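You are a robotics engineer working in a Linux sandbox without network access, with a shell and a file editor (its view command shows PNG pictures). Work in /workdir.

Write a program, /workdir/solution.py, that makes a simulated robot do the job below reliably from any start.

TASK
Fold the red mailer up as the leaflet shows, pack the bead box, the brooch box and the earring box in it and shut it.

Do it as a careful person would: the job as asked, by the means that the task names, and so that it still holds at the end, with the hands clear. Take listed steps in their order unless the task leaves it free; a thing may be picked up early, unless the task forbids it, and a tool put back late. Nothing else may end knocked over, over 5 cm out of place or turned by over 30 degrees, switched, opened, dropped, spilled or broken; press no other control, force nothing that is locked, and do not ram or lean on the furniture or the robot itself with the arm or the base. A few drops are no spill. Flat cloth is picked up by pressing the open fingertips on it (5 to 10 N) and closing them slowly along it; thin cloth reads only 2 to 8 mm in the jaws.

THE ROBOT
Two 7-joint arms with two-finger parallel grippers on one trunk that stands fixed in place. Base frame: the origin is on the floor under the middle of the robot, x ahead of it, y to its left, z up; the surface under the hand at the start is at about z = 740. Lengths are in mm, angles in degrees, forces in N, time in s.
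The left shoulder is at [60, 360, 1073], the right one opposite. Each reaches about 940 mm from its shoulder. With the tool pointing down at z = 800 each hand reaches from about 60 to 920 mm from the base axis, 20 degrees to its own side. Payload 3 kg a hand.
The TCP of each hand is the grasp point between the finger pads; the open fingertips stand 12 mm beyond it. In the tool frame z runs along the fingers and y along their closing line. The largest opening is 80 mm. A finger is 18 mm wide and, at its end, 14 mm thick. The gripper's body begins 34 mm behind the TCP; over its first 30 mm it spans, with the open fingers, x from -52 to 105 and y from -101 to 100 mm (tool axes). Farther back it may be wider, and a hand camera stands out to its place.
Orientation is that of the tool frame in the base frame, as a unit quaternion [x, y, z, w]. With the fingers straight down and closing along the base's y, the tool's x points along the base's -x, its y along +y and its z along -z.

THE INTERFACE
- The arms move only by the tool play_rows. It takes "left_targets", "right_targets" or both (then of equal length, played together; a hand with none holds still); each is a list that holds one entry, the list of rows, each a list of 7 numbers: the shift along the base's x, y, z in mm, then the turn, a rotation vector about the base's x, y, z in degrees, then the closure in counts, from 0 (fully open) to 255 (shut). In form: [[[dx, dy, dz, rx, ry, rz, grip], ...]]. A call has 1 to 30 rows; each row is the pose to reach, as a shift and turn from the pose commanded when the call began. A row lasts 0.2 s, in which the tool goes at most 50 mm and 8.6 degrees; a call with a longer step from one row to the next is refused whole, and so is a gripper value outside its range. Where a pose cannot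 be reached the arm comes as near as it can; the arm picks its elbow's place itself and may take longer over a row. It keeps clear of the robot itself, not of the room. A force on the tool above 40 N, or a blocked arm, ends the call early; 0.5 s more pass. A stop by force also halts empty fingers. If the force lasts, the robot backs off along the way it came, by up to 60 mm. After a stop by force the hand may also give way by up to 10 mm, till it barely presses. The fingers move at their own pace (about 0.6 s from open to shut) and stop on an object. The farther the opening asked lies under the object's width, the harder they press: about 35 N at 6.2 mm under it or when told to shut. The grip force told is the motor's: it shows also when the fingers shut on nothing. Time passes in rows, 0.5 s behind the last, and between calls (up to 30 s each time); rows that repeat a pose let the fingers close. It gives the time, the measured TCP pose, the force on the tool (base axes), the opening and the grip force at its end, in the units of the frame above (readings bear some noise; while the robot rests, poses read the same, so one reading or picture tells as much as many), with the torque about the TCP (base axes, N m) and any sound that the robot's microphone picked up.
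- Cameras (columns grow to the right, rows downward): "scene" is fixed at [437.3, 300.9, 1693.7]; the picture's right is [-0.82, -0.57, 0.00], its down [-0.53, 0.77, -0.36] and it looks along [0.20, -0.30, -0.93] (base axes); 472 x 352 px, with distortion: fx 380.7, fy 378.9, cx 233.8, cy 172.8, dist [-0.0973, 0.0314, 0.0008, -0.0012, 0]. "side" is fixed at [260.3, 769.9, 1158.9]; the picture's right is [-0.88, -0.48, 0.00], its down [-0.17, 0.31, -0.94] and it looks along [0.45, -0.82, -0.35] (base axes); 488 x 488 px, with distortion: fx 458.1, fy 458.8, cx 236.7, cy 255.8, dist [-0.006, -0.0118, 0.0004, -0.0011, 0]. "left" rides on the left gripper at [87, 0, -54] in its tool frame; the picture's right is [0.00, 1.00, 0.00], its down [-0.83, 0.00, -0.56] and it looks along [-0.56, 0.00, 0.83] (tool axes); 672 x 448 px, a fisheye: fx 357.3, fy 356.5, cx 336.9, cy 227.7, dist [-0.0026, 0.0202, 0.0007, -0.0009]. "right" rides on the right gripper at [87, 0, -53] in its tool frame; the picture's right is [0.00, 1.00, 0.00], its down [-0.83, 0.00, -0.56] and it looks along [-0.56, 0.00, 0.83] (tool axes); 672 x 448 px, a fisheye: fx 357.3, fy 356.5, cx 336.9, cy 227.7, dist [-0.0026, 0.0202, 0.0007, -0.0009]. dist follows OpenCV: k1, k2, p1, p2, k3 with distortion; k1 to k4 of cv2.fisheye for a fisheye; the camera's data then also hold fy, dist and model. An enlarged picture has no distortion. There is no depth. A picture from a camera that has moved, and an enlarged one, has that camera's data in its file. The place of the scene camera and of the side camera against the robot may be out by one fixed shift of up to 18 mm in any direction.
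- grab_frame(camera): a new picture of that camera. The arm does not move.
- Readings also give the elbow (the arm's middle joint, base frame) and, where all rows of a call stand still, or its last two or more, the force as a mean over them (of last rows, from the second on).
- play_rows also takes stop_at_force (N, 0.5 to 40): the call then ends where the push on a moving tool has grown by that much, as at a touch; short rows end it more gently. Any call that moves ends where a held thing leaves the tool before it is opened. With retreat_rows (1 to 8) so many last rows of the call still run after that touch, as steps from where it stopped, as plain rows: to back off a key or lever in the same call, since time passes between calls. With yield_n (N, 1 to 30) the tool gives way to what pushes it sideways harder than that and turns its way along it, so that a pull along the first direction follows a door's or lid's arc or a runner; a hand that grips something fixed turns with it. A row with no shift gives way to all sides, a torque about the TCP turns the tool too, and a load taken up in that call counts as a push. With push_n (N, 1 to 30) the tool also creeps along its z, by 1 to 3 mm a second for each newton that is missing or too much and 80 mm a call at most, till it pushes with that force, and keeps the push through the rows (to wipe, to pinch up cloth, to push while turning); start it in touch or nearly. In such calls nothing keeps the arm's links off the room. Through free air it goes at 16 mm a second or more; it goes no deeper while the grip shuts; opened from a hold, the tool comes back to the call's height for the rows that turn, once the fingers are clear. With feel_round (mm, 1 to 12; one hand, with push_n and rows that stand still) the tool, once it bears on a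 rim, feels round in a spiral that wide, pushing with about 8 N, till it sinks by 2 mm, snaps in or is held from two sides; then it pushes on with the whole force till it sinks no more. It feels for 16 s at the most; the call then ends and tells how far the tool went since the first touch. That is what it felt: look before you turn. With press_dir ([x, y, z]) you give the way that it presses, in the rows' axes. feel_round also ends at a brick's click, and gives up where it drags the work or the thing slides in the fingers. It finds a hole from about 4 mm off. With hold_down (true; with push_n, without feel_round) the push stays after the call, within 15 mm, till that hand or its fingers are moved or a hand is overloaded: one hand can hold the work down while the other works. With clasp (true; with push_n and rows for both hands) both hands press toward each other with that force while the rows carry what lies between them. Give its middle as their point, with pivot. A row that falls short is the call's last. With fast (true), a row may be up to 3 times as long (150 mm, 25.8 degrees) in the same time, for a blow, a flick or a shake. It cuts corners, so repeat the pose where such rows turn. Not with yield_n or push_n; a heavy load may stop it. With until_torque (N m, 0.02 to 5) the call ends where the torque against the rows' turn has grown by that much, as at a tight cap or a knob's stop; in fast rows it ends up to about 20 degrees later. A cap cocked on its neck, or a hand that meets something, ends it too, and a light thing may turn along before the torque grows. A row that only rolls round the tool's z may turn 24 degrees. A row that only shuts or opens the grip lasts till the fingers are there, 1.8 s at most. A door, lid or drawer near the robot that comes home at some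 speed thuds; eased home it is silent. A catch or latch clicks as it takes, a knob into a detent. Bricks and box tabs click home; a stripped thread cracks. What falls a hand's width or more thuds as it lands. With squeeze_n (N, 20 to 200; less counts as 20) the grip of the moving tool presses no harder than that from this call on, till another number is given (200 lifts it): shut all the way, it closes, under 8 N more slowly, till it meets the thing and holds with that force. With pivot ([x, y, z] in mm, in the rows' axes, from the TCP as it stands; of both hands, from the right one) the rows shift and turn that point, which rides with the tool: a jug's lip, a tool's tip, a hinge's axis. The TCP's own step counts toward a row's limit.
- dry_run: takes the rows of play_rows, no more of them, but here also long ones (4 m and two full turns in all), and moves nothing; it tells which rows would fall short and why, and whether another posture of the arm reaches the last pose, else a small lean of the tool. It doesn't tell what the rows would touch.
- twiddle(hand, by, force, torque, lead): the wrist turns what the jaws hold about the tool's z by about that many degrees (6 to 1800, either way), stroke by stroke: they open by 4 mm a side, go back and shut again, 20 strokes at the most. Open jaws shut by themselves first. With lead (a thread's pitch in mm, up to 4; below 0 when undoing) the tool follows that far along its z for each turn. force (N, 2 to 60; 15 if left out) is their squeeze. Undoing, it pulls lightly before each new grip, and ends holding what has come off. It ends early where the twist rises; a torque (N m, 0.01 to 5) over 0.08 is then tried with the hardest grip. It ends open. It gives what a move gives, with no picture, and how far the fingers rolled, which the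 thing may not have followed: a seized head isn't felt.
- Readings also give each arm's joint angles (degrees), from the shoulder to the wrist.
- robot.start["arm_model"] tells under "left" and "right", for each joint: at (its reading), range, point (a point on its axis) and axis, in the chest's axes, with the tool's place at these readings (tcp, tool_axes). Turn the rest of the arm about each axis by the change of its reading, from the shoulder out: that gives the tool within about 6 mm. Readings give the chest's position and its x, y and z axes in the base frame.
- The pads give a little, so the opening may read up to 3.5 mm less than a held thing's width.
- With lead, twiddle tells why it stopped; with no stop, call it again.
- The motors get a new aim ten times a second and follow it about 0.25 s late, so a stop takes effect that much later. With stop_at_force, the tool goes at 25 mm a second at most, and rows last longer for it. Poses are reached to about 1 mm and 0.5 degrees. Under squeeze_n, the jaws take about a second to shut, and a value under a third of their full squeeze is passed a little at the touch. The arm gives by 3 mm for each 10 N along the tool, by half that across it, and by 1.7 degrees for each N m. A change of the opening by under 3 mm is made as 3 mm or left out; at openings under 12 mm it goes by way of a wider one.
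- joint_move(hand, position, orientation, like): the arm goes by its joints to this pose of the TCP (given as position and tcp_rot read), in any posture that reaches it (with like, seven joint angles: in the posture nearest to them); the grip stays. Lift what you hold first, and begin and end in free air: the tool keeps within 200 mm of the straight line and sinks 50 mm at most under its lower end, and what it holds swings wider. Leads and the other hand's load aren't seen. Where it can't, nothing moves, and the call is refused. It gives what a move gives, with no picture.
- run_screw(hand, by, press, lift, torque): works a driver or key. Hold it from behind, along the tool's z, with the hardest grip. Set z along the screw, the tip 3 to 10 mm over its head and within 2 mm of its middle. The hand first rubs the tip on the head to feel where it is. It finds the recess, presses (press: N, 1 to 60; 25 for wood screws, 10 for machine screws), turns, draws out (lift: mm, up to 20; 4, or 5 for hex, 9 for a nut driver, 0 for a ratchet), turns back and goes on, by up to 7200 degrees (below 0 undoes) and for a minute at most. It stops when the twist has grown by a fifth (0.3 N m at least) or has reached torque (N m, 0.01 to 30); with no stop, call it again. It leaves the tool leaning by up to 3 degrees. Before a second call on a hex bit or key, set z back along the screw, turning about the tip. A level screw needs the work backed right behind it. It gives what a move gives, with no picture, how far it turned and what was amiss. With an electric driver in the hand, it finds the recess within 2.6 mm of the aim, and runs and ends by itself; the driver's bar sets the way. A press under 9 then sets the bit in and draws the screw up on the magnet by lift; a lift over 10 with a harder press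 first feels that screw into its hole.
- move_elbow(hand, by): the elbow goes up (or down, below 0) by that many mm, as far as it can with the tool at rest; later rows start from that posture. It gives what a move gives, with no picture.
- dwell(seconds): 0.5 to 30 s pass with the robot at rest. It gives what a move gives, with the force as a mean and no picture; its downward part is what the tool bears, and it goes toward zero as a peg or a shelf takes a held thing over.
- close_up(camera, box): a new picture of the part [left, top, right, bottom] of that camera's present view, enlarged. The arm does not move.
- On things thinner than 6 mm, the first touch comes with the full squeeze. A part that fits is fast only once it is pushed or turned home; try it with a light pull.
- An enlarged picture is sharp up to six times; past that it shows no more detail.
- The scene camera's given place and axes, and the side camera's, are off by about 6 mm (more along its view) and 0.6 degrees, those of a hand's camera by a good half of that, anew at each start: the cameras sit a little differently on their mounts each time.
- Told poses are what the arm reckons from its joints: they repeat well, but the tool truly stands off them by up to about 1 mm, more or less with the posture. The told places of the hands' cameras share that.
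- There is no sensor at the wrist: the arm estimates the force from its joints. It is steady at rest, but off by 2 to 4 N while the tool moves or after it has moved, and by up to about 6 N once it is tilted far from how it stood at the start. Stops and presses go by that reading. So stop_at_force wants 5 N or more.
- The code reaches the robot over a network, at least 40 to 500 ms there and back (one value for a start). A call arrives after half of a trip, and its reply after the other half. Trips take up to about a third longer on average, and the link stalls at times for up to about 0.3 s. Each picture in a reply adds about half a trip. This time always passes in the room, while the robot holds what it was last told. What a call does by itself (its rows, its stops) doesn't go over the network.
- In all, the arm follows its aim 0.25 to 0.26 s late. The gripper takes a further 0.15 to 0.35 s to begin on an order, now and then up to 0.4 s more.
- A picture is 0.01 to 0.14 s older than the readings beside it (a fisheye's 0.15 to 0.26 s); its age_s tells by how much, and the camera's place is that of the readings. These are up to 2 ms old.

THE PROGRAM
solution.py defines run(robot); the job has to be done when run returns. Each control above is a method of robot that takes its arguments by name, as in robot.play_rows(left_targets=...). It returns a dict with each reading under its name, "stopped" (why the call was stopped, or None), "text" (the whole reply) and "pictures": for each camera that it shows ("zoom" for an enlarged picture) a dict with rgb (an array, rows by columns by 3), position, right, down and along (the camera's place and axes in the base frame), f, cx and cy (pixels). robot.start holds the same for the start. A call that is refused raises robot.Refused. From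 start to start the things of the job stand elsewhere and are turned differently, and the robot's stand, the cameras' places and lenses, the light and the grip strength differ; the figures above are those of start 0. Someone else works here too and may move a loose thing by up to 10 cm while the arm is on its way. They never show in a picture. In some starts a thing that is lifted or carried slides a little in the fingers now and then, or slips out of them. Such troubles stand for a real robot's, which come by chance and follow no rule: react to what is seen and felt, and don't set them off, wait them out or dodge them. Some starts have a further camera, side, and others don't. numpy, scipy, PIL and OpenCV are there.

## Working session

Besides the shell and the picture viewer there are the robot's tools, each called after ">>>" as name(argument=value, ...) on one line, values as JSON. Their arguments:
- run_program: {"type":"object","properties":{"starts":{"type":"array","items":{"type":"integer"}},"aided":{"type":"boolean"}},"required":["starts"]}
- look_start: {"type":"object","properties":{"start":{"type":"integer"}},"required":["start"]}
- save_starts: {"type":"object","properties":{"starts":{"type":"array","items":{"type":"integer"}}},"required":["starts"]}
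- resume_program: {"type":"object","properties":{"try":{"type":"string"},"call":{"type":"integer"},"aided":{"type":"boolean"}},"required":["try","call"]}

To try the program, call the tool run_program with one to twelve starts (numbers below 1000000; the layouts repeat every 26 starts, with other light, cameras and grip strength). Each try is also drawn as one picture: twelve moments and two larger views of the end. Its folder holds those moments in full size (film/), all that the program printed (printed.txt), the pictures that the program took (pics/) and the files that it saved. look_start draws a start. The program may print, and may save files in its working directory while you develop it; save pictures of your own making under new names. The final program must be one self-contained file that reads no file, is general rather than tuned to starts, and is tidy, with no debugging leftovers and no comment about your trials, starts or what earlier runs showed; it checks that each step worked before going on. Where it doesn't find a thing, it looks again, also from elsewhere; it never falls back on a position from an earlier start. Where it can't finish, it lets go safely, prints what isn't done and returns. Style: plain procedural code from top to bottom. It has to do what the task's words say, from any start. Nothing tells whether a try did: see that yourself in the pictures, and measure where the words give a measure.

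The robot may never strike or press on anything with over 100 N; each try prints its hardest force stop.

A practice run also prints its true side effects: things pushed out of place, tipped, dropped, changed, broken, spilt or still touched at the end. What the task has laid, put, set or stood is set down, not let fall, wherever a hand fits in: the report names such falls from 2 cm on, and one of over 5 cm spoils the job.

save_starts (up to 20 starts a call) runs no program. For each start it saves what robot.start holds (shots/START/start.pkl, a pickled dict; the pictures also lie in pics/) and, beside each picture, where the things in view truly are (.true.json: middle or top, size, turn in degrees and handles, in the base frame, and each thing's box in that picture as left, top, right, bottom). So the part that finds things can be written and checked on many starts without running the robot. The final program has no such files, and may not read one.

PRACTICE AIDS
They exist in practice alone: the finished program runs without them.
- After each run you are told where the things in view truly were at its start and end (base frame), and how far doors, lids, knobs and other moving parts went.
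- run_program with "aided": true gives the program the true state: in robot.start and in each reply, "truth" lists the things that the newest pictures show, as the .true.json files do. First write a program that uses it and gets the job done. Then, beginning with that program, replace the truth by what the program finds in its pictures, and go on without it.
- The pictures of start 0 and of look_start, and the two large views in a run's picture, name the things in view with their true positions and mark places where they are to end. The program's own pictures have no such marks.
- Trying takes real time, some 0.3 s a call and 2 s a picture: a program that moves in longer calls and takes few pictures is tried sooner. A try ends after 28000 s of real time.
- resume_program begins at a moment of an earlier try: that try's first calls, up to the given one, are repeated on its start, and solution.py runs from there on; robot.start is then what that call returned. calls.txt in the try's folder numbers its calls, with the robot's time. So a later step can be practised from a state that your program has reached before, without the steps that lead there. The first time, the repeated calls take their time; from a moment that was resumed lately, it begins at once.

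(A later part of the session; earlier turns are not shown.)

```bash
cd /workdir; sed -n 360,700p src/p4.py
```

```text
         tips(vec(side * 180, -14, 100), *from_top(side * 25)))
    if clicked:
        known.update({wall: 90, top: 85, inner: 95, 'back': 88})
        known.update({f'{NAME[side]} front ear': 89, f'{NAME[side]} back ear': 89})
    park(side)
    let_go_of_front(-side, 36)
    park(-side)
    look(side, wall)
    require(clicked and known[wall] > 82, f'the {NAME[side]} wall did not lock')


# ---------------------------------------------------------------- packing

def heading_to(point):
    return np.degrees(np.arctan2(point[1] - 360, point[0] - 60))


def search_box(name):
    """Look for a box where it was last seen, and then over the table. Tells whether it was found."""
    places = [(box_frame(boxes.pop(name))[0], 260)] if name in boxes else []
    places += [(vec(x, y, known['z']), 400) for x, y in ((640, 170), (760, 90), (520, 260), (520, 40), (680, 320))]
    for target, distance in places:
        boxes.update(find_boxes(photograph(LEFT, eye_pose(LEFT, target, heading_to(target) / 2, distance, 25))))
        if name in boxes:
            return True
    return False


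def box_grip(box):
    """A pose within reach with the jaws across the box's short side and the hand clear of other things."""
    centre = box_frame(box)[0]
    length, width = BOX_SIZE[box['name']]
    others = [box_frame(other)[0] for other in boxes.values() if other['name'] != box['name']]
    choices = []
    for roll in wrapped(box['yaw'] + np.arange(0, 360, 90 if length == width else 180) + 80) - 80:
        for pitch in (0, 10, -10, 20, -20, 30, 38):
            axes = turn(H, roll) @ turn(V, pitch) @ DOWN
            position = centre - 9 * axes[:, 2]
            fingers = centre + np.outer((-1, 1), axes[:, 1]) * (width / 2 + 16)
            body = in_mailer(position + vec((0, 101, -50), (0, -101, -50), (100, 0, -50)) @ axes.T)
            cost = abs(pitch) + 0.08 * abs(roll) + 50 * (abs(roll - ROLL_MIDDLE[LEFT]) > 155)
            cost += 3 * max(0, 20 - min(spare_reach(LEFT, position - back * axes[:, 2], axes[:, 2]) for back in (0, 60)))
            cost += sum(3 * max(0, 42 - np.linalg.norm(fingers - other, axis=1).min()) for other in others)
            cost += 100 * np.any((np.abs(body[:, 0]) < 150) & (np.abs(body[:, 1]) < 95))
            choices.append((cost, position, axes))
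    _, position, axes = min(choices, key=lambda choice: choice[0])
    return position, axes, width + 16


def pick_up_box(name):
    """Take a box with the left hand. Gives the box's corners in the tool's frame."""
    for _ in range(3):
        position, axes, width = box_grip(boxes[name])
        seen = find_boxes(photograph(LEFT, (position - 60 * axes[:, 2], axes, 80), high=130))
        require(name in seen, f'the {name} is no longer where it was')
        shift = np.linalg.norm(box_frame(seen[name])[0] - box_frame(boxes[name])[0])
        boxes.update(seen)
        if shift < 12:
            break
    position, axes, width = grip = box_grip(boxes[name])
    move(LEFT, shifted(grip, 22 * H))
    move(LEFT, shifted(grip, -14 * H), step=3, touch=7)
    position = measured(LEFT)[0]
    require(position[2] < grip[0][2] + 2, f'the fingers landed on something beside the {name}')
    centre = vec(*box_frame(boxes[name])[0][:2], position[2] + 12 * axes[2, 2] - 7 * abs(axes[2, 0]) + BOX_HEIGHT / 2)
    position = position + 4 * H
    move(LEFT, (position, axes, None))
    jaws(LEFT, 0)
    require(abs(opening(LEFT) + 1 - BOX_SIZE[name][1]) < 4, f'the {name} is not in the jaws')
    half = vec(*BOX_SIZE[name], BOX_HEIGHT) / 2
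    level = np.column_stack([np.cross(axes[:, 1], H), axes[:, 1], H])
    corners = np.array([half * (x, y, z) for x in (-1, 1) for y in (-1, 1) for z in (-1, 1)]) @ level.T
    return (corners + centre - position) @ axes


def set_box_in(name, corners):
    """Set the held box down in its place in the row. The hand leans at the ends to clear the side walls."""
    end, width = BOX_PLACE[name], BOX_SIZE[name][1]
    hand = from_top(-15 * end)
    around_tips = (corners - 12 * H) @ tool_axes(*hand).T
    u = end * (62.5 - width / 2) if end else (BOX_SIZE['bead box'][1] - BOX_SIZE['earring box'][1]) / 2
    v = -4
    lowest = max(CARD + 0.5 - around_tips[:, 2].min(), 12 if end else 21.5)
    crossing = RIM + 14 - around_tips[:, 2].min()
    move(LEFT, shifted(aim[LEFT], 20 * H), step=15, loaded=True)
    travel(LEFT, tips(vec(-220, -20, crossing), *hand), tips(vec(u - 4 * end, v, crossing), *hand),
           high=crossing + 12, step=30, loaded=True)
    move(LEFT, tips(vec(u - 3 * end, v, lowest + 24), *hand), step=12, loaded=True)
    goal = tips(vec(u, v, lowest), *hand)
    move(LEFT, goal, step=4, touch=8, loaded=True)
    require(opening(LEFT) > width - 6, f'the {name} has left the jaws')
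    require(measured(LEFT)[0][2] < goal[0][2] + 10, f'something is in the way of the {name}')
    jaws(LEFT, width + 6)
    move(LEFT, tips(vec(u - 3 * end, v, 45), *hand), tips(vec(u - 5 * end, v, 100), *hand), step=15)


def area_inside():
    """How much of the mailer's floor is covered with things, as the left hand sees it from above."""
    view = photograph(LEFT, tips(vec(-20, -15, 165), *from_top(-10), 80), high=170)
    foreign, seen = from_above(view, 'foreign', CARD + BOX_HEIGHT)
    u, v, _ = np.moveaxis(in_mailer(np.dstack([MAP_X, MAP_Y, MAP_X])), -1, 0)
    covered = cv2.morphologyEx(np.uint8((foreign > 0) & seen), cv2.MORPH_CLOSE, np.ones((3, 3)))
    return covered[(np.abs(u) < 78) & (np.abs(v) < 46)].sum() * CELL ** 2


def put_box_back(grip):
    """Set a box that is still in the jaws down where it was taken from."""
    if 30 < opening(LEFT) < 50 and latest['left_grasp_force'] > 5:
        travel(LEFT, shifted(grip, 20 * H), high=170, step=25)
        move(LEFT, shifted(grip, -3 * H), step=3, touch=7)


def pack_box(name):
    if search_box(name):
        corners = pick_up_box(name)
        grip = aim[LEFT]
        try:
            set_box_in(name, corners)
        except Trouble:
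            put_box_back(grip)
            raise
        del boxes[name]
    area = area_inside()
    require(area - known['packed area'] > 0.5 * np.prod(BOX_SIZE[name]), f'the {name} is not seen in the mailer')
    known['packed area'] = area


# ---------------------------------------------------------------- the lid

def with_lid(pose):
    """A pose that is meant for an upright lid, moved with the lid as it really stands."""
    pose = pivoted(pose, vec(0, HALF_DEPTH, HINGE), U, known['back'] + known['lid'] - 90)
    return shifted(pose, WALL * cos(known['back']) * V)


def on_tuck(lid, tuck, r, outside=0):
    """The point r along the tuck and so far outside it, with the lid and the tuck at these angles."""
    return vec(0, HALF_DEPTH - LID * sin(lid) - r * sin(lid + tuck) + outside * cos(lid + tuck),
               HINGE + LID * cos(lid) + r * cos(lid + tuck) + outside * sin(lid + tuck))


def crease_tuck():
    """Bend the tuck forward. It must keep some spring, to bear on the front wall when the lid is shut."""
    def grip(angle, back=0, width=None):
        point = on_tuck(0, angle, 31 + back * cos(55)) - U * (46 + back * sin(55))
        return with_lid(tips(point, (V * sin(angle) - H * cos(angle)) * cos(55) + U * sin(55),
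                             H * cos(angle) - V * sin(angle), width))

    start = known['tuck']
    travel(LEFT, grip(start, 55, 64), high=240)
    move(LEFT, grip(start), step=15)
    jaws(LEFT, 0)
    require(1.2 < opening(LEFT) < 6, 'the tuck is not in the jaws')
    move(LEFT, *map(grip, np.linspace(start, 80, 9)), step=8, swing=5)
    wait(4)
    move(LEFT, *map(grip, (70, 60, 50, 44)), step=8, swing=5)
    jaws(LEFT, 30)
    move(LEFT, grip(44, 60))
    known['tuck'] = 44


def fold_wing(side):
    """Push a wing of the lid square, then squeeze it nearly flat on the lid so that it stays turned in."""
    hand = from_side(side, 6)

    def pushing(angle, clear=0):
        behind = CARD / 2 + clear
        point = vec(side * (77 + 43 * cos(angle) + behind * sin(angle)),
                    HALF_DEPTH - 43 * sin(angle) + behind * cos(angle), 128)
        return with_lid(tips(point, *hand, 0, -V, 14))

    def around(u, before, behind):
        return with_lid(tips(vec(side * u, HALF_DEPTH + (behind - before) / 2, 128), *hand, before + behind))

    travel(side, shifted(pushing(0, 14), side * 45 * U), high=130)
    move(side, pushing(0, 14), step=20)
    move(side, *map(pushing, (0, 10, 20, 32, 45, 60, 75, 90)), step=6)
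    squeeze = [(78.5, 34, 24)] * 3 + [(70, 34, 20), (64, 34, 8), (55, 32, 3), (48, 24, 1.4)] + [(45, 11.6, 1.4)] * 2
    move(side, *[around(*place) for place in squeeze], step=5)
    wait(8)
    move(side, around(48, 24, 4), around(55, 34, 8), around(85, 34, 8), around(150, 34, 8), step=12)
    known[f'{NAME[side]} wing'] = 97


def prepare_lid():
    """While the right hand holds the front wall, the left one creases the tuck and the left wing."""
    if known['tuck'] > 30 and known['left wing'] > 86:
        return
    look(LEFT)
    park(LEFT)
    pinch_front(RIGHT, 90)
    look(LEFT)
    if known['tuck'] < 30:
        crease_tuck()
    if known['left wing'] < 86:
        fold_wing(LEFT)
    look(LEFT, 'tuck', 'left wing')
    require(known['tuck'] > 30, 'the tuck does not stay bent')
    require(known['left wing'] > 86, 'the left wing does not stay in')
    park(LEFT)
    jaws(RIGHT, 30)
    move(RIGHT, front_grip(RIGHT, 90, r=74), shifted(front_grip(RIGHT, 90, r=74), vec(30, -70, 10)))
    park(RIGHT)


def hold_left_wall():
    pose = tips(vec(-82, 0, RIM + 9), *from_side(LEFT, 8), 56)
    travel(LEFT, shifted(pose, vec(-53, 0, 6)), high=130)
    move(LEFT, shifted(pose, 4 * H), step=12)
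    press_down(LEFT, pose, -0.15 * H, 28, force(LEFT)[2])


def span(front_pad, tilt, width):
    """The right hand from above with its jaws along v, tilted toward the front, and its front pad at that point."""
    across = V * cos(tilt) + H * sin(tilt)
    return tips(front_pad + across * width / 2, V * sin(tilt) - H * cos(tilt), U, width)


def lead_tuck_in():
    """Span the tuck and the lid with the jaws, and lead the tuck in behind the front wall."""
    hinge, slant = vec(0, HALF_DEPTH, HINGE), known['back'] + known['lid'] - 90

    def leading(lid, tuck, r, tilt, gap):
        lid, tilt = max(lid, slant), min(30, tilt + max(0, slant - lid))
        point = on_tuck(lid, tuck, r, CARD / 2)
        width = (CARD / 2 + gap - (point - hinge) @ (V * cos(lid) + H * sin(lid))) / cos(lid - tilt)
        return span(point, tilt, min(width, 76))

    def easing(lid, r, low, width):
        point = hinge + r * (H * cos(lid) - V * sin(lid)) + CARD / 2 * (V * cos(lid) + H * sin(lid))
        tilt = np.degrees(np.arcsin((point[2] - low) / width))
        return span(point - width * (V * cos(tilt) + H * sin(tilt)), tilt, width)

    travel(RIGHT, leading(0, 21, 62, 0, 42), high=240)
    for place in ((0, 34, 40, 0, 41), (0, 64, 37, 0, 30), (0, 90, 36, 0, 27), (0, 107, 36.5, 0, 27),
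                  (5, 112, 35, 0, 12), (15, 115, 35, 4, 2), (30, 115, 35, 10, 0), (45, 115, 35, 16, 0),
                  (55, 114, 35, 20, 0), (63, 112, 35, 20, 0)):
        move(RIGHT, leading(*place), step=7)
    for place in ((67, 53, 72, 60), (75, 55, 70, 62), (83, 58, 68, 62)):
        move(RIGHT, easing(*place), step=5)
    lift_off(LEFT, vec(-80, 0, 2))


def press_lid_home():
    move(RIGHT, span(vec(0, -66, 67), 0, 62), span(vec(0, -66, 65), 0, 62), step=3)
    wait(4)
    move(RIGHT, span(vec(0, -66, 72), 0, 62), step=3)
    move(RIGHT, span(vec(0, -66, 150), 0, 62))
    known.update({'lid': 90, 'tuck': 89})


def shut_mailer():
    """While the left hand holds the left wall, the right one creases the right wing and shuts the lid."""
    if known['lid'] < 20:
        prepare_lid()
    if known['lid'] < 70:
        hold_left_wall()
        look(RIGHT, 'lid', slack=12)
        if known['right wing'] < 86:
            fold_wing(RIGHT)
            look(RIGHT, 'right wing')
            require(known['right wing'] > 86, 'the right wing does not stay in')
        lead_tuck_in()
    else:
        travel(RIGHT, span(vec(0, -66, 105), 0, 62))
    press_lid_home()
    park(LEFT)
    look(RIGHT, 'lid')
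    park(RIGHT)
    require(known['lid'] > 86, 'the lid does not stay shut')


# ---------------------------------------------------------------- the job

def recover():
    """After a trouble: let go, see how the mailer stands now, and bring it back if it has left the workplace."""
    back_off()
    if 'workplace' not in known:
        return
    look_afresh()
    strayed = np.abs(vec(known['x'], known['y'], known['yaw']) - known['workplace']) > (22, 25, 6)
    if strayed.any() and known['back'] > 25 and known['right wing'] < 30:
        side = RIGHT if known['left wing'] > 30 else prying_side()
        pinch_front(side, max(CARRY_ANGLE, known['front']), *((60, 24) if known['back'] > 60 else (35, 18)))
        carry_to_workplace(side)
        let_go_of_front(side, 40)
        park(side)
        look(-side, 'front')
        park(-side)


def achieve(step, *arguments):
    """Do a step, up to four times. Tells whether it worked."""
    for attempt in range(4):
        try:
            if attempt:
                recover()
            step(*arguments)
            return True
        except (Trouble, robot.Refused) as trouble:
            print(f'Trouble: {trouble}.')
    return False


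def begin(given_robot):
    global robot
    robot = given_robot
    latest.update(robot.start)
    aim.update({side: (*measured(side), opening(side)) for side in NAME})
    boxes.clear()
    known.clear()
    known.update(dict.fromkeys(CREASES + mount_keys(LEFT) + mount_keys(RIGHT) + ['x', 'y', 'packed area'], 0.0))
    known.update(yaw=-90.0, z=TABLE)


def run(given_robot):
    begin(given_robot)
    steps = [('finding the mailer', find_blank),
             ('starting the front and back walls', start_folding),
             ('the front and back walls and the right ears', stand_ends_up, RIGHT),
             ('the left ears', stand_ends_up, LEFT),
             ('the right wall', build_side_wall, RIGHT),
             ('the left wall', build_side_wall, LEFT),
             *[(f'packing the {name}', pack_box, name) for name in BOX_PLACE],
             ('shutting the lid', shut_mailer)]
    while steps and achieve(*steps[0][1:]):
        steps.pop(0)
    if steps:
        try:
            back_off()
        except (Trouble, robot.Refused) as trouble:
            print(f'Trouble while letting go: {trouble}.')
        print('Not done: ' + '; '.join(step[0] for step in steps) + '.')
    else:
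        print('The mailer is folded, packed and shut.')
```

```bash
cd /workdir; cat dev/vu.py dev/vu1.py dev/ed.py; ls runs | tail -5; cat runs/029_start9/log.txt | cut -c1-230
```

```text
import pickle,glob,sys,time,numpy as np,cv2
g={}; exec(''.join(open(f).read() for f in sorted(glob.glob('/workdir/src/p*.py'))),g); globals().update(g)
def ld(f):
    d=pickle.load(open(f,'rb')); known.clear(); known.update(d['known']); v=make_view(d['side'],d['pic'],d['aim'][-d['side']]); v['true']={**d['known'],**d['truth']}; v['known']=d['known']; v['creases']=d.get('creases',()); v['f_']=f; v['aim']=d['aim']; v['T']=d['T']; return v
def draw(v,state,reach=3,z=1,crop=True):
    im=cv2.resize(np.ascontiguousarray(v['rgb'][...,::-1]),None,fx=z,fy=z,interpolation=cv2.INTER_CUBIC); panel,flat,px,n,found=mailer_edges(v,state,reach); P=panel_poses(state)
    for a,f,ok in zip(panel,flat,found):
        q=(project(v,state,P[a][0]+P[a][1]@f)+0.5)*z-0.5; cv2.circle(im,tuple(np.round(q).astype(int)),1,(0,255,0) if ok else (255,0,0),-1)
    if crop: im=im[int(30*z):int(400*z),int(100*z):int(570*z)].copy()
    cv2.putText(im,v['f_'].split('/')[-1][:5],(4,14),0,0.5,(0,255,255)); return im
def sheet(I,per=2,f='/workdir/v/a.png'):
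    I=I+[I[0]*0]*(-len(I)%per); cv2.imwrite(f,np.vstack([np.hstack(I[i:i+per]) for i in range(0,len(I),per)]))
from vu import *
exec(open('w0.py').read().split('DEV={')[0].split('def tname')[1].join(['def tname','']))
rng=np.random.default_rng(int(sys.argv[1])); I=[]
for f in sorted(glob.glob('/workdir/runs/029_start9/v*_look.pkl'))[:22]:
    v=ld(f); k=dict(v['known']); t=v['true']; tr=pickle.load(open(f,'rb'))['truth']; s=float(sys.argv[2])
    k['x']+=rng.normal()*s; k['y']+=rng.normal()*s; k['yaw']+=rng.normal()*s/4
    cr=v['creases']
    if 'wall' in ''.join(cr) and k[cr[0]]>80: cr=cr+(cr[0]+' top',cr[0].replace('wall','inner wall'))
    t0=time.time(); st,share=read_mailer([v],k,cr); d=(vec(st['x']-t['x'],st['y']-t['y'],0))@turn(H,t['yaw'])
    print(f[-13:-9],f"{time.time()-t0:.1f}s sh{share:.2f} d{d[0]:.1f},{d[1]:.1f},{st['yaw']-t['yaw']:.1f}",' '.join(f"{AB[n]}={st[n]:.0f}/{tr.get(n,np.nan):.0f}" for n in CREASES if n in cr or n in('front','back','lid')))
    I.append(draw(v,st))
sheet(I[10:22],3)
def edit(f,*pairs):
    f=f'/workdir/src/{f}.py'; s=open(f).read()
    for a,b in zip(pairs[::2],pairs[1::2]):
        assert s.count(a)==1,(s.count(a),a[:80]); s=s.replace(a,b)
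    open(f,'w').write(s)
def func(f,name,new):
    import re
    f=f'/workdir/src/{f}.py'; s=open(f).read(); m=re.search(rf'^def {name}\(.*?(?=^\n\n\S|\Z)',s,re.S|re.M); assert m,name
    s=s[:m.start()]+new.strip('\n')+'\n'+s[m.end():] if new.strip() else s[:m.start()]+s[m.end()+2:]
    open(f,'w').write(s)
028_start18
028_start21
028_start25
029_start10
029_start9
0 find_blank () c0 t0
  boxes ea:q0.98,-0.8,-2.5,0 br:q1.00,-0.2,-3.4,1 be:q0.94,1.0,-3.2,0
  blank c20 t43 M0.2,-0.8,-0.0 
  z 739.8 at [ 594. -130.  -87.] work [ 565. -185.  -92.] mounts [2.0, -2.6, -2.6, -0.4, 0.0, 0.5, 1.4, 3.9, 2.3, 0.1, -0.3, -0.4]
1 start_folding () c22 t43
  look left () c29 t61 M-0.2,0.3,-0.1 
  pry_front_up c43 t86 M-0.6,2.9,-0.4 F=38
  look left ('front',) c47 t90 M-0.6,2.9,-0.4 F=38
  carry_to_workplace c54 t107 M0.2,0.4,0.4 F=69
  look right () c58 t111 M-0.2,0.4,0.4 F=69
  raise_back c71 t148 M-0.2,0.2,0.1 F=70 B=38
  look right ('back', 'front') c78 t163 M-0.9,2.4,-0.3 F=50
2 stand_ends_up (1,) c78 t163
  look right () c86 t176 M0.8,0.5,-0.3 F=50 B=38
  overfold_back c97 t211 M1.4,-3.6,-1.1 F=49 B=85 Lbe=-6
  look right ('back',) c101 t215 M1.4,-3.3,-1.0 F=49 B=85 Lbe=-6
  overfold_front c108 t237 M-0.2,5.8,1.4 F=84 B=84 Lbe=-5
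  look right ('front',) c112 t241 M-0.0,5.7,1.7 F=84 B=84 Lbe=-5
  fold_ears c125 t287 M0.0,-0.6,-0.4 Lbe=-5 Rfe=77 Rbe=81
  look right ('right front ear', 'right back ear', 'front', 'back') c130 t295 M-0.2,-1.0,-0.6 F=74 B=74 Lbe=-5
3 stand_ends_up (-1,) c133 t302
  look left () c140 t318 M-0.1,-0.0,-0.1 F=74 B=74 Rfe=77 Rbe=80
  fold_ears c153 t362 M0.0,1.4,0.3 Lfe=82 Lbe=80 Rfe=77 Rbe=80
  look left ('left front ear', 'left back ear', 'front', 'back') c158 t370 M-0.1,1.3,-0.1 F=73 B=75 Rfe=77 Rbe=80
4 build_side_wall (1,) c161 t376
  look right () c164 t382 M-0.3,0.5,0.4 Lfe=82 Lbe=80 Rfe=77
  raise_flap c176 t415 M-1.6,-0.9,-0.3 F=90 B=75 Lfe=82 Lbe=80 Ro=46
  look right ('right wall', 'back') c181 t423 M-1.5,-0.9,-0.2 F=90 B=75 Lfe=82 Lbe=80 Rfe=85 Rbe=81
  nudge_back_wall c184 t432 M-0.0,0.1,-0.3 F=90 B=84 Lfe=82 Lbe=80 Rfe=85 Rbe=81
  roll_flap c212 t473 M0.1,-0.0,-0.1 F=90 B=82 Lfe=82 Lbe=80 Rfe=86 Ro=50 Rt=47 Ri=54
  look right ('right wall', 'front', 'back') c220 t486 M0.1,0.3,0.2 Lfe=82 Lbe=80 Rfe=81 Rt=47 Ri=54
5 build_side_wall (-1,) c220 t486
  look left () c223 t490 M-0.3,-0.5,0.0 F=84 Lfe=82 Rfe=81 Rbe=81 Ro=50 Rt=47 Ri=54
  ! c226 t498 pinch_front<build_side_wall stopped in row 3 (right hand): the force on the tool passed its limit at 43 N (the readings are from after the stop); the commanded pose is now the measured one
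  TROUBLE the right hand met something
  trouble c226 t498 M1.0,1.8,0.7 F=83 B=82 Lfe=82 Lbe=80 Rfe=80 Rbe=84 Ro=47 Rt=49 Ri=70
  look left () c236 t514 M1.2,4.0,2.0 F=83 Lfe=82 Rfe=79 Rbe=81 Ro=46 Rt=47 Ri=54
  look right () c240 t522 M-0.1,0.5,0.0 Lfe=82 Lbe=80 Rfe=79 Rt=47 Ri=54
  look left () c244 t529 M0.1,-0.5,0.0 F=83 Lfe=82 Rfe=79 Rbe=81 Ro=46 Rt=47 Ri=54
  raise_flap c256 t562 M1.6,-0.7,0.0 F=89 B=78 Lo=47 Rfe=84 Rbe=80 Ro=37 Rt=52 Ri=61
  look left ('left wall', 'back') c261 t570 M1.7,-0.8,0.1 F=90 B=78 Lfe=85 Lbe=80 Rfe=84 Rbe=80 Ro=37 Rt=52 Ri=61
  nudge_back_wall c264 t580 M-1.0,0.0,0.0 F=89 B=84 Lfe=85 Lbe=80 Rfe=84 Rbe=80 Ro=37 Rt=52 Ri=61
  roll_flap c292 t623 M-0.9,0.2,-0.1 F=90 Lfe=86 Lo=51 Lt=47 Li=53 Rfe=84 Rbe=80 Ro=37 Rt=52 Ri=61
  look left ('left wall', 'front', 'back') c300 t636 M-0.1,0.0,0.9 Lfe=82 Lt=47 Li=53 Rfe=78 Rbe=80 Ro=40 Rt=47 Ri=54
6 pack_box ('bead box',) c300 t636
  boxes ea:q0.97,1.2,1.5,-0 br:q1.00,0.9,-0.2,0 be:q0.88,1.5,-0.3,0
  boxes ea:q0.98,1.6,3.0,-0 br:q0.92,1.2,0.4,0 be:q0.86,1.5,0.1,0
  ! c312 t658 set_box_in<g stopped in row 2 (left hand): the force on the tool passed its limit at 43 N (the readings are from after the stop); the commanded pose is now the measured one
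  set_box_in c314 t662 M0.5,1.6,0.5 F=83 B=82 Lfe=81 Lbe=80 Lo=47 Lt=47 Li=53 Rfe=78
  area 3069.0 be:[-37.0, -6.1, 11.2]y89 ea:[-512.4, 31.2, 14.2]y73 br:[-436.7, 13.9, 14.2]y77 M0.5,1.6,0.0 F=83 B=82 Lfe=81 Lbe=80 Lt=47 Li=53 Ri=54
7 pack_box ('earring box',) c318 t668
  boxes ea:q0.89,0.6,0.0,-1 br:q0.75,0.9,-0.5,0
  boxes ea:q0.89,0.5,-0.1,-0 br:q0.84,1.2,2.1,1
  set_box_in c332 t695 M-0.1,1.9,0.6 F=82 B=81 Lfe=82 Rfe=77 Rbe=80 Ro=40 Rt=47 Ri=54
  area 5850.0 be:[-38.0, -6.1, 11.2]y-90 ea:[44.1, -5.5, 11.2]y-90 br:[-436.7, 14.9, 14.2]y77 M-0.2,1.9,1.0 F=82 B=81 Lfe=82 Lbe=79 Lt=47 Li=53 Ri=54
8 pack_box ('brooch box',) c336 t700
  boxes br:q0.88,0.1,-0.7,0
  boxes br:q0.80,-1.7,-0.2,1
  set_box_in c350 t725 M-0.2,1.9,1.0 F=82 B=80 Lfe=82 Lbe=80 Li=53 Rfe=77 Rbe=80 Ri=54
  area 7902.0 be:[-38.0, -6.1, 11.2]y-90 ea:[46.1, -5.5, 11.2]y-90 br:[0.1, -3.7, 19.2]y-90 M-0.2,1.9,1.0 F=82 B=80 Lfe=82 Lbe=80 Lt=47 Li=53 Ri=54
9 prepare_lid () c354 t730
  look left ('lid',) c357 t734 M0.1,1.7,1.0 Lfe=82 Lt=47 Li=53 Rfe=77 Rbe=80 Ro=40 Rt=47 Ri=54
  look left ('lid',) c364 t748 M0.1,0.2,0.2 F=90 B=79 Lfe=85 Lbe=80 Rfe=84 Rbe=80 Ro=37 Rt=51 Ri=60
  crease_tuck c372 t773 M-0.0,-1.0,0.0 F=90 B=76 tuck=51 Li=53 Rfe=84 Rbe=80 Ro=37 Rt=51 Ri=60
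  fold_wing c379 t798 M-0.0,-0.4,-0.2 F=90 B=79 Lbe=80 Lt=47 Li=53 Lw=98 Rfe=84 Rbe=80 Ro=37 Rt=51 Ri=60
  look left ('tuck', 'left wing') c384 t806 M-0.0,-0.4,-0.2 F=90 B=79 Lfe=86 Li=53 Rfe=84 Rbe=80 Ro=37 Rt=51 Ri=60
10 shut_mailer () c388 t817
  TROUBLE there is nothing to hold down
  trouble c394 t829 M20.1,-1.1,-1.2 F=83 B=79 tuck=50 Lfe=82 Lbe=81 Lo=44 Lt=65 Li=52 Lw=96
  look left () c404 t848 M20.9,-1.2,-1.0 tuck=50 Lfe=82 Lt=47 Li=53 Lw=96 Rfe=78 Rbe=80 Ro=40 Rt=47 Ri=54
  look right () c408 t855 M-0.2,0.5,0.0 tuck=50 Lfe=82 Lbe=77 Lo=41 Lt=47 Li=53 Lw=96 Rfe=78 Rt=47 Ri=54
  carry_to_workplace c413 t869 M0.1,-1.1,-0.1 F=90 B=72 Lfe=85 Lbe=77 Lo=41 Lt=47 Li=53 Lw=76 Rfe=85 Rbe=80
  look right ('front',) c420 t880 M0.2,-1.0,0.0 tuck=50 Lfe=82 Lbe=77 Lo=41 Lt=47 Li=53 Lw=76 Rfe=78 Rt=47 Ri=54
  TROUBLE there is nothing to hold down
  trouble c427 t895 M-0.1,-0.3,-0.2 F=84 B=71 tuck=50 Lfe=82 Lbe=92 Lo=56 Lt=50 Li=66 Lw=77 Rbe=80
  look left () c437 t912 M-0.3,1.1,0.0 tuck=50 Lfe=82 Lt=47 Li=53 Lw=77 Rfe=78 Rbe=80 Ro=41 Rt=46 Ri=54
  look right () c441 t920 M-0.2,-0.6,0.0 tuck=50 Lfe=82 Lbe=69 Lo=45 Lt=47 Li=53 Lw=77 Rfe=78 Rt=46 Ri=54
  TROUBLE there is nothing to hold down
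  trouble c448 t935 M-0.1,0.3,0.1 F=83 B=70 tuck=50 Lfe=82 Lbe=82 Lo=55 Lt=43 Li=73 Lw=77 Rfe=77
  look left () c458 t953 M-0.9,2.8,1.0 tuck=50 Lfe=82 Lt=47 Li=53 Lw=77 Rfe=77 Rbe=80 Ro=42 Rt=46 Ri=54
  look right () c462 t960 M0.3,-1.0,0.0 tuck=50 Lfe=82 Lbe=71 Lo=48 Lt=47 Li=53 Lw=77 Rfe=77 Rt=46 Ri=54
  TROUBLE there is nothing to hold down
  trouble c469 t975 M-0.1,0.4,0.0 F=83 B=70 tuck=50 Lfe=82 Lbe=79 Lo=56 Lt=44 Li=71 Lw=77 Rbe=80
  end c476 t990 M-1.2,2.1,1.0 Lfe=82 Lbe=72 Lo=45 Lt=47 Li=53 Lw=78 Rfe=77 Ro=42 Rt=46 Ri=54
cpu 14
```

```bash
cd /workdir; cat dev/loc.py; sed -n 1,200p dev/sim.py
```

```text
"""the final-style program on the local stand-in, with truth in place of pictures"""
import sim,sys,pickle,re,numpy as np,time
g={}; exec(''.join(open(f'/workdir/src/{f}.py').read() for f in('p1','p2','p3','p4')),g); globals().update(g)
def tname(n): return 'red mailer '+{'front':'front wall','back':'back wall','tuck':'tuck flap'}.get(n,re.sub(r'(left|right) wall$',r'\1 outer wall',n).replace(' wing',' lid wing'))
exec('AB={'+open('/workdir/dev/w0.py').read().split('AB={')[1].split('DEV={')[0])
R={}; REC=[]; STAGE=['']
def truth(): return {t['name']:t for t in R['r'].reply()['truth']}
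def state(tag):
    T=truth(); m=T['red mailer']; print(f"{tag} t{latest['clock']:.0f} M{np.round(in_mailer(m['centre'])).astype(int).tolist()} y{m['yaw']:.0f} "+' '.join(f"{AB[n]}={T[tname(n)]['now']:.0f}" for n in CREASES if abs(T[tname(n)]['now'])>3.5),flush=True)
def sync():
    T=truth(); m=T['red mailer']; known.update(x=m['centre'][0],y=m['centre'][1],yaw=m['yaw'],**{n:T[tname(n)]['now'] for n in CREASES})
def photograph(side,pose,high=150): travel(side,pose,pose,pose,high=high,rough=True); aim[side]=(*measured(side),80)
def look(side,*names,**k): g['view_mailer'](side); state('  look '+','.join(names)); sync()
def find_boxes(v):
    r=R['r']; o={}
    for i,n in enumerate(R['boxes']):
        b=r.d.body(f'box{i}'); p=b.xpos*1000; M=b.xmat.reshape(3,3)
        if np.abs(in_mailer(p)[:2]).max()>95: o[n]=dict(name=n,x=p[0],y=p[1],z=p[2]+5,yaw=np.degrees(np.arctan2(M[1,0],M[0,0])))
    return o
def area_inside():
    photograph(LEFT, tips(vec(-20, -15, 165), *from_top(-10), 80), high=170); print('  ',[np.round(in_mailer(R['r'].d.body(f'box{i}').xpos*1000),1).tolist() for i in range(len(R['boxes']))]); return 2000*(3-len(find_boxes(0)))
g.update(photograph=photograph,look=look,look_afresh=sync,find_boxes=find_boxes,area_inside=area_inside)
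class Rob(sim.Robot):
    def reply(s,*a):
        r=sim.Robot.reply(s,*a); r.setdefault('left_grasp_force',30); return r
    def play_rows(s,stop_at_force=None,**k):
        if stop_at_force:
            key=next(iter(k)); h=key[:-8]; rows=np.array(k[key][0]); f0=s.force(h); prev=np.zeros(7)
            for i,row in enumerate(rows):
                d=row-prev; d[6]=row[6]; prev=row; r=sim.Robot.play_rows(s,**{key:[[d]]})
                if np.linalg.norm(s.force(h)-f0)>stop_at_force:
                    s.cmd[h]=(s.d.body(h).xpos*1000,s.cmd[h][1]); s.aim(h,*s.cmd[h]); s.run(0.2); return s.reply(f'stopped in row {i+1} touch')
            return r
        r=sim.Robot.play_rows(s,**k)
        if r['text']!='clock': print('   !',sys._getframe(2).f_code.co_name,sys._getframe(3).f_code.co_name,r['text'].replace('\n',' ')[:200])
        return r
at0=g['as_targets']
def as_targets(side,rows):
    f=sys._getframe(2); names=[]
    while f: names.append(f.f_code.co_name); f=f.f_back
    for p,a,w in rows: REC.append((STAGE[0],[n for n in names if n not in('travel','photograph','jaws')][0],side,in_mailer(p),mailer_frame()[1].T@a,in_mailer(aim[-side][0]),mailer_frame()[1].T@aim[-side][1]))
    return at0(side,rows)
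g['as_targets']=as_targets
def setup(c,yaw,work,bx=(),ik=True):
    R['boxes']=[b[0] for b in bx]; R['r']=r=Rob(c,yaw,ik=ik,boxes=[(b[1],b[2],BOX_SIZE[b[0]]) for b in bx]); begin(r); sync(); known.update(workplace=vec(*work),maps=(np.full(MAP_X.shape,200,np.float32),)*2); boxes.update(find_boxes(0))
    move(RIGHT,(vec(400,-560,1050),DOWN,80)); move(LEFT,(vec(470,330,1070),DOWN,80)); return r
def do(code):
    STAGE[0]=code; print(code,flush=True)
    try: exec(code,g)
    except g['Trouble'] as t: print('TROUBLE',t)
STEPS=['start_folding()','stand_ends_up(RIGHT)','stand_ends_up(LEFT)','build_side_wall(RIGHT)','build_side_wall(LEFT)',"pack_box('bead box')","pack_box('earring box')","pack_box('brooch box')",'prepare_lid()','shut_mailer()']
def keep(f): pickle.dump((R['r'].state(),dict(known),dict(aim),dict(boxes)),open(f,'wb'))
def back(f):
    x,k,a,b=pickle.load(open(f,'rb')); R['r'].restore(x); known.update(k); aim.update(a); boxes.clear(); boxes.update(b); latest.update(R['r'].start)
BX=[('bead box',(564,173),173),('brooch box',(580,250),168),('earring box',(596,326),164)]
if __name__=='__main__':
    r=setup((593,-130),-87,(570,-180,-95),BX); a,b=map(int,sys.argv[1:3])
    if a: back(f'st{a}.pkl')
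    for i in range(a,b): do(STEPS[i]); keep(f'st{i+1}.pkl')
    if a==0 and b==10: pickle.dump(REC,open('rec2.pkl','wb'))
"""rough stand-in for the robot and the mailer, for trying paths"""
import numpy as np, mujoco, cv2, pickle, copy
from scipy.spatial.transform import Rotation as Rot
from scipy.spatial import ConvexHull
import kin
A=np.array; T=2.7
def mir(P): return [(-u,v) for u,v in P]
def rect(u0,u1,v0,v1): return [(u0,v0),(u1,v0),(u1,v1),(u0,v1)]
PAN=[('base',None,None,None,rect(-87,87,-50.3,50.3),0),
 ('front wall','base',(0,-51.5),(-1,0),rect(-84,84,-114.5,-52.8),170),
 ('back wall','base',(0,51.5),(1,0),rect(-84,84,52.8,113.3),170),
 ('lid','back wall',(0,114.6),(1,0),rect(-77,77,115.9,213),154),
 ('tuck flap','lid',(0,214),(1,0),[(-73.5,215.3),(73.5,215.3),(73.5,252),(69,264),(57,271),(-57,271),(-69,264),(-73.5,252)],147)]
ear=[(86.3,54.8),(128,54.8),(132.5,59),(132.5,97.7),(106.5,111.2),(86.3,112.7)]
wing=[(78.3,118),(92,122),(106,130),(118,143),(127,160),(131,175),(132,190),(78.3,210)]
for s,n in((1,'right'),(-1,'left')):
    f=(lambda P:P) if s>0 else mir; ax=(0,-s)
    PAN+=[(n+' front ear','front wall',(85*s,-83),ax,f([(u,-v) for u,v in ear]),58),(n+' back ear','back wall',(85*s,83),ax,f(ear),58),
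      (n+' outer wall','base',(88.3*s,0),ax,f(rect(89.6,150.5,-53,53)),106),(n+' wall top',n+' outer wall',(151.3*s,0),ax,f(rect(152,157.5,-49,49)),100),
      (n+' inner wall',n+' wall top',(158.2*s,0),ax,f([(159,-49),(219.3,-46),(219.3,46),(159,49)]),98),(n+' lid wing','lid',(77*s,164),ax,f(wing),92)]
def box(x0,x1,y0,y1,z0,z1): return [(x,y,z) for x in(x0,x1) for y in(y0,y1) for z in(z0,z1)]
def cyl(r,z0,z1): return [(r*np.cos(a),r*np.sin(a),z) for a in np.arange(12)*np.pi/6 for z in(z0,z1)]
HAND={'body':box(-22,22,-101,101,-34,-40)+box(-31,31,-100,100,-45,-100),'blk':box(-52,-28,-19,19,-43,-85),
 'cam':[(87+a*0.83+b*0.56,y,-54+a*0.56-b*0.83) for a in(-14,14) for b in(0,26) for y in(-15,15)],
 'rod':box(30,36,-4,4,-100,-108)+box(88,94,-4,4,-66,-74),'wrist':cyl(50,-100,-290)}
FING=[(x,y,z) for x,z in((-9,9.5),(9,9.5),(-6.5,12),(6.5,12)) for y in(0,14)]+box(-9,9,0,1,-6,-5)+box(-10.5,10.5,8,25,-25,-40)
from scipy.spatial import cKDTree
CLOUD=[];CN=[]
for n,P in HAND.items():
    P=A(P,float); hl=ConvexHull(P); rg=np.random.default_rng(0)
    for t in hl.simplices:
        ar=np.linalg.norm(np.cross(P[t[1]]-P[t[0]],P[t[2]]-P[t[0]]))/2
        Q=np.vstack([P[t[:1]],rg.dirichlet([1,1,1],int(ar/150)+1)@P[t]]); CLOUD+=list(Q); CN+=[n]*len(Q)
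CLOUD=A(CLOUD)
def vs(P): return ' '.join(f'{c/1000:.5f}' for p in P for c in p)
class Refused(Exception): pass
class Robot:
    Refused=Refused
    def __init__(s,c=(575,-190),yaw=-95,mu=1.0,k=0.22,setf=0.55,peak=0.55,ik=False,boxes=()):
        s.k=k; s.setf=setf; s.peak=peak; s.ik=ik; s.shots=[]; s.worst={}
        assets=''; s.mesh={}
        def mesh(n,P,extra=''):
            nonlocal assets; assets+=f'<mesh name="{n}" vertex="{vs(P)}"/>'; s.mesh[n]=A(P,float); return f'<geom name="{n}" type="mesh" mesh="{n}" {extra}/>'
        def body(p):
            n,par,piv,ax,P,L=p; area=ConvexHull(P).volume
            x=f'<body name="{n}"'+(f' pos="{c[0]/1000} {c[1]/1000} {(740+T/2)/1000}" euler="0 0 {yaw}"><freejoint/>' if par is None else
              f'><joint name="{n}" pos="{piv[0]/1000} {piv[1]/1000} 0" axis="{ax[0]} {ax[1]} 0" stiffness="{k*5.73*L/170}" damping="{0.006*L/170}" frictionloss="{0.008*L/170}" armature="2e-5" range="-60 178"/>')
            x+=mesh(n,[(u,v,z) for u,v in P for z in(-T/2,T/2)],f'mass="{area*0.5e-6}"')
            return x+''.join(body(q) for q in PAN if q[1]==n)+'</body>'
        w=body(PAN[0])
        for h in('left','right'):
            ct=f'contype="2" conaffinity="1" friction="{mu}"'
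            w+=f'<body name="{h}0" gravcomp="1"><inertial pos="0 0 0" mass="0.5" diaginertia=".003 .003 .003"/>'+''.join(f'<joint name="{h}{i}" type="slide" axis="{a}" stiffness="6700" damping="130"/>' for i,a in enumerate(('1 0 0','0 1 0','0 0 1')))
            w+=f'<joint name="{h}b" type="ball" stiffness="34" damping="0.7"/><body name="{h}" gravcomp="1"><inertial pos="0 0 0" mass="0.5" diaginertia=".003 .003 .003"/><joint name="{h}z" type="slide" axis="0 0 1" stiffness="6700" damping="130"/>'
            w+=''.join(mesh(h+' '+n,P,ct) for n,P in HAND.items())
            for sg in(1,-1): w+=f'<body name="{h}f{sg}" gravcomp="1"><joint name="{h}f{sg}" type="slide" axis="0 {sg} 0" damping="60" armature="0.2"/>'+mesh(f'{h} finger{sg}',[(x,y*sg,z) for x,y,z in FING],ct+' mass="0.05"')+''.join(f'<geom name="{h} pad{sg}{x}{z}" type="sphere" size="0.002" pos="{x/1000} {sg*0.0017} {z/1000}" mass="0.001" {ct}/>' for x in(-7,7) for z in(-4,10))+'</body>'
            w+='</body></body>'
        for i,(p,a,sz) in enumerate(boxes):
            w+=f'<body name="box{i}" pos="{p[0]/1000} {p[1]/1000} 0.748" euler="0 0 {a}"><freejoint/>'+mesh(f'box{i}',box(-sz[0]/2,sz[0]/2,-sz[1]/2,sz[1]/2,-8,8),'mass="0.025"')+'</body>'
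        act=''.join(f'<position joint="{h}f1" kp="22000" forcerange="-70 70"/>' for h in('left','right'))
        eq=''.join(f'<joint joint1="{h}f1" joint2="{h}f-1" solref="0.002 1"/>' for h in('left','right'))
        xml=f'''<mujoco><option timestep="0.001" integrator="implicitfast" cone="elliptic" impratio="30"><flag multiccd="enable"/></option>
        <default><geom friction="{min(mu,0.6)}" solref="0.003 1" solimp="0.97 0.995 0.001"/></default><asset>{assets}</asset>
        <worldbody><geom name="table" type="plane" size="2 2 .1" pos="0 0 0.74"/>{w}</worldbody><equality>{eq}</equality><actuator>{act}</actuator></mujoco>'''
        s.m=m=mujoco.MjModel.from_xml_string(xml); s.d=mujoco.MjData(m)
        s.hq=A([m.joint(p[0]).qposadr[0] for p in PAN[1:]]); s.names=[p[0] for p in PAN[1:]]; s.top=np.zeros(len(s.hq)); s.rest=s.top*0; s.locked={}; s.hj=A([m.joint(p[0]).id for p in PAN[1:]]); s.My=A([p[5] for p in PAN[1:]])*k/170
        s.cmd={'left':(A([533.9,313.6,991.7]),Rot.from_quat([0,1,0,0])),'right':(A([555.,-180.8,995.8]),Rot.from_quat([0,1,0,0]))}
        s.w={'left':80.,'right':80.}; s.wt=dict(s.w); s.q={h:A(kin.AM[h]['at'],float) for h in s.w}
        for h in s.cmd:
            s.aim(h,*s.cmd[h]); a=m.joint(h+'0').qposadr[0]; s.d.qpos[a:a+7]=m.qpos_spring[a:a+7]; s.d.qpos[a+8:a+10]=0.04
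        s.d.ctrl[:]=0.04; s.notes=[]; s.run(0.2); s.start=s.reply()
    def aim(s,h,p,R):
        a=s.m.joint(h+'0').qposadr[0]; q=R.as_quat(); s.m.qpos_spring[a:a+3]=p/1000; s.m.qpos_spring[a+3:a+7]=q[[3,0,1,2]]
    def law(s):
        t=np.degrees(s.top); t2=np.maximum(t,17); now=np.degrees(s.d.qpos[s.hq])
        s.rest=np.maximum(s.rest,0.5*np.maximum(0,t-7)); s.rest+=np.maximum(0,0.6*(now-4)-s.rest)*(t>14)*0.005/3.5
        s.m.qpos_spring[s.hq]=np.radians(s.rest)
        s.m.jnt_stiffness[s.hj]=s.My*(1+s.peak*np.exp(-(t2-17)/30))/np.radians(t2-s.setf*(t2-7))
    def force(s,h):
        a=s.m.joint(h+'0').qposadr[0]; v=s.m.joint(h+'0').dofadr[0]
        return 6700*(s.d.qpos[a:a+3]-s.m.qpos_spring[a:a+3])+130*s.d.qvel[v:v+3]
    def run(s,t,f=None):
        n=int(round(t/0.005)); m,d=s.m,s.d
        for i in range(n):
            if f: f((i+1)/n)
            for j,h in enumerate(('left','right')):
                s.w[h]+=np.clip(s.wt[h]-s.w[h],-0.65,0.65); d.ctrl[j]=s.w[h]/2000
            mujoco.mj_step(m,d,5)
            s.top=np.maximum(s.top,d.qpos[s.hq]); s.law()
            for side in('left','right'):
                ii=[s.names.index(side+n) for n in(' outer wall',' wall top',' inner wall')]; a=np.degrees(d.qpos[s.hq[ii]])
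                if not getattr(s,'nolock',0) and side not in s.locked and a[0]>84 and a.sum()>265: s.locked[side]=ii; s.notes.append('click '+side)
                if side in s.locked:
                    m.qpos_spring[s.hq[ii]]=np.pi/2
                    for k in ii: m.jnt_stiffness[m.joint(s.names[k]).id]=3
        for i in range(d.ncon):
            c=d.contact[i]; a,b=m.geom(c.geom1).name,m.geom(c.geom2).name
            if any(k in a+b for k in(' body',' blk',' cam',' rod',' wrist')):
                F=np.zeros(6); mujoco.mj_contactForce(m,d,i,F); k=a+'/'+b
                if F[0]>0.05: s.worst[k]=max(s.worst.get(k,0),round(F[0],1))
    def gap(s):
        Q=[CLOUD@s.d.body(h).xmat.reshape(3,3).T+s.d.body(h).xpos*1000 for h in('left','right')]
        d,j=cKDTree(Q[0]).query(Q[1],distance_upper_bound=40); i=d.argmin()
        return (d[i]/1000,CN[j[i]],CN[i]) if np.isfinite(d[i]) else (1,)
    def reply(s,stopped=None):
        m,d=s.m,s.d; r={'clock':round(d.time,1),'stopped':stopped,'pictures':{}}
        for h in s.cmd:
            b=d.body(h); r[h+'_position']=b.xpos*1000; r[h+'_tcp_rot']=b.xquat[[1,2,3,0]].copy(); r[h+'_ft_force']=s.force(h)
            r[h+'_grip_width']=float(d.joint(h+'f1').qpos[0]+d.joint(h+'f-1').qpos[0])*1000
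        b=d.body('base'); R=b.xmat.reshape(3,3)
        r['truth']=[{'name':'red mailer','centre':b.xpos*1000,'yaw':np.degrees(np.arctan2(R[1,0],R[0,0])),'tilt':int(round(np.degrees(np.arccos(min(1,R[2,2])))))}]
        r['truth']+=[{'name':'red mailer '+n,'now':np.degrees(d.qpos[q]),'pivot':d.joint(n).xanchor*1000} for n,q in zip(s.names,s.hq)]
        if s.worst: s.notes.append('hit '+str({k:float(v) for k,v in s.worst.items()})); s.worst={}
        r['text']='\n'.join(s.notes+([stopped] if stopped else [])) or 'clock'; s.notes=[]
        return r
    def play_rows(s,left_targets=None,right_targets=None,**kw):
        rows={h:A(v[0]) for h,v in(('left',left_targets),('right',right_targets)) if v}; c0=dict(s.cmd); stop=None; bad={}; near=(1,)
        for i in range(len(next(iter(rows.values())))):
            old=dict(s.cmd); dr={}
            for h,v in rows.items():
                if 'push_n' in kw: z=A(kw.get('press_dir',old[h][1].as_matrix()[:,2]),float); c0[h]=(c0[h][0]+z*np.clip(0.15*(kw['push_n']+s.force(h)@z),-3,3),c0[h][1])
                s.cmd[h]=(c0[h][0]+v[i,:3],Rot.from_rotvec(v[i,3:6],degrees=True)*c0[h][1]); s.wt[h]=80*(1-v[i,6]/255)
                dr[h]=(s.cmd[h][1]*old[h][1].inv()).as_rotvec()
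                if np.linalg.norm(s.cmd[h][0]-old[h][0])>50.01 or np.linalg.norm(dr[h])>np.radians(24.1): raise Refused('long row')
                if s.ik:
                    s.q[h],e,er,pts=kin.ik(h,s.cmd[h][0],s.cmd[h][1].as_matrix(),s.q[h],10)
                    if e>3 or er>2 or pts[5][2]<800: bad[h]=(round(e),round(er),np.round(s.q[h]).astype(int).tolist(),int(pts[5][2]))
            qs={h:(Rot.from_rotvec(np.outer(np.arange(1,41)/40,dr[h]))*old[h][1]).as_quat()[:,[3,0,1,2]] for h in rows}
            ad={h:s.m.joint(h+'0').qposadr[0] for h in rows}
            def f(t):
                for h in rows:
                    a=ad[h]; s.m.qpos_spring[a:a+3]=(old[h][0]+t*(s.cmd[h][0]-old[h][0]))/1000; s.m.qpos_spring[a+3:a+7]=qs[h][int(round(t*40))-1]
            s.run(0.2,f); near=min(near,s.gap()) if i%2==0 else near
            for h in s.cmd:
                if np.linalg.norm(s.force(h))>45: stop=f'force {h} row {i} {np.round(s.force(h))}'
            if stop:
                for h in s.cmd: s.cmd[h]=(s.d.body(h).xpos*1000,s.cmd[h][1]); s.aim(h,*s.cmd[h])
                break
        if bad: s.notes.append(f'IK {bad}')
        if near[0]<0.03: s.notes.append(f'hands near {near[0]*1000:.0f} {near[1:]}')
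        s.run(0.5); return s.reply(stop)
    def dwell(s,seconds): s.run(seconds); return s.reply()
    def preset(s,d):
        for n,a in d.items():
            i=s.names.index(n); s.top[i]=np.radians(a); s.rest[i]=0.6*(a-4); s.law(); s.d.qpos[s.hq[i]]=s.m.qpos_spring[s.hq[i]]
        s.run(0.3); s.start=s.reply()
    def state(s): return copy.deepcopy((s.d.qpos,s.m.qpos_spring,s.m.jnt_stiffness,s.top,s.rest,s.locked,s.cmd,s.w,s.wt,s.q))
    def restore(s,x):
        s.d.qpos[:],s.m.qpos_spring[:],s.m.jnt_stiffness[:],s.top,s.rest,s.locked,s.cmd,s.w,s.wt,s.q=copy.deepcopy(x); s.d.qvel[:]=0; s.run(0.1); s.start=s.reply()
    def shot(s,tag,views=((-50,28),),focus=(0,20,60),k=0.85,n=360):
        b=s.d.body('base'); Rb=b.xmat.reshape(3,3); yaw=np.degrees(np.arctan2(Rb[1,0],Rb[0,0])); Rm=Rot.from_euler('z',yaw,degrees=True).as_matrix(); c=A([*b.xpos[:2]*1000,740])+Rm@A(focus,float)
        for az,el in views:
            a,e=np.radians(az),np.radians(el); eye=Rm@A([np.cos(a)*np.cos(e),np.sin(a)*np.cos(e),np.sin(e)]); rt=Rm@A([-np.sin(a),np.cos(a),0]); up=np.cross(eye,rt)
            im=np.full((n,n,3),225,np.uint8); zb=np.full((n,n),-1e9); X,Y=np.meshgrid(np.arange(n),np.arange(n))
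            for name,P in s.mesh.items():
                bb=s.d.body(s.m.geom(name).bodyid[0]); Q=(P@bb.xmat.reshape(3,3).T+bb.xpos*1000-c)@A([rt,-up,eye]).T*k+[n/2,n/2,0]; hull=ConvexHull(Q)
                col=A((60,60,200) if name in s.names or name=='base' else (60,160,60) if name.startswith('box') else (90,90,90) if 'finger' in name or 'cam' in name or 'blk' in name else (220,190,150) if 'left' in name else (170,220,220))
                for tri,eq in zip(hull.simplices,hull.equations):
                    if eq[2]<0.02: continue
                    mk=np.zeros((n,n),np.uint8); cv2.fillConvexPoly(mk,np.round(Q[tri,:2]*8).astype(np.int32),1,shift=3); mk=mk>0
                    z=np.minimum(-(eq[0]*X[mk]+eq[1]*Y[mk]+eq[3])/eq[2],Q[tri,2].max()); ok=z>zb[mk]; yy,xx=Y[mk][ok],X[mk][ok]; zb[yy,xx]=z[ok]
                    im[yy,xx]=col*(0.62+0.38*(eq[:3]@[-0.45,-0.7,0.55]))
            cv2.putText(im,tag,(4,14),0,0.5,(0,0,0),1); s.shots.append(im)
    def sheet(s,f='/workdir/v/s.png',per=4):
        I=s.shots+[s.shots[0]*0]*(-len(s.shots)%per); cv2.imwrite(f,np.vstack([np.hstack(I[i:i+per]) for i in range(0,len(I),per)]))
def load(*files):
    g={}
    for f in files: exec(open('/workdir/dev/'+f).read(),g)
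    g['log']=print; g['snap']=lambda *a,**k:None; g['cams']=lambda r:None
    return g
```

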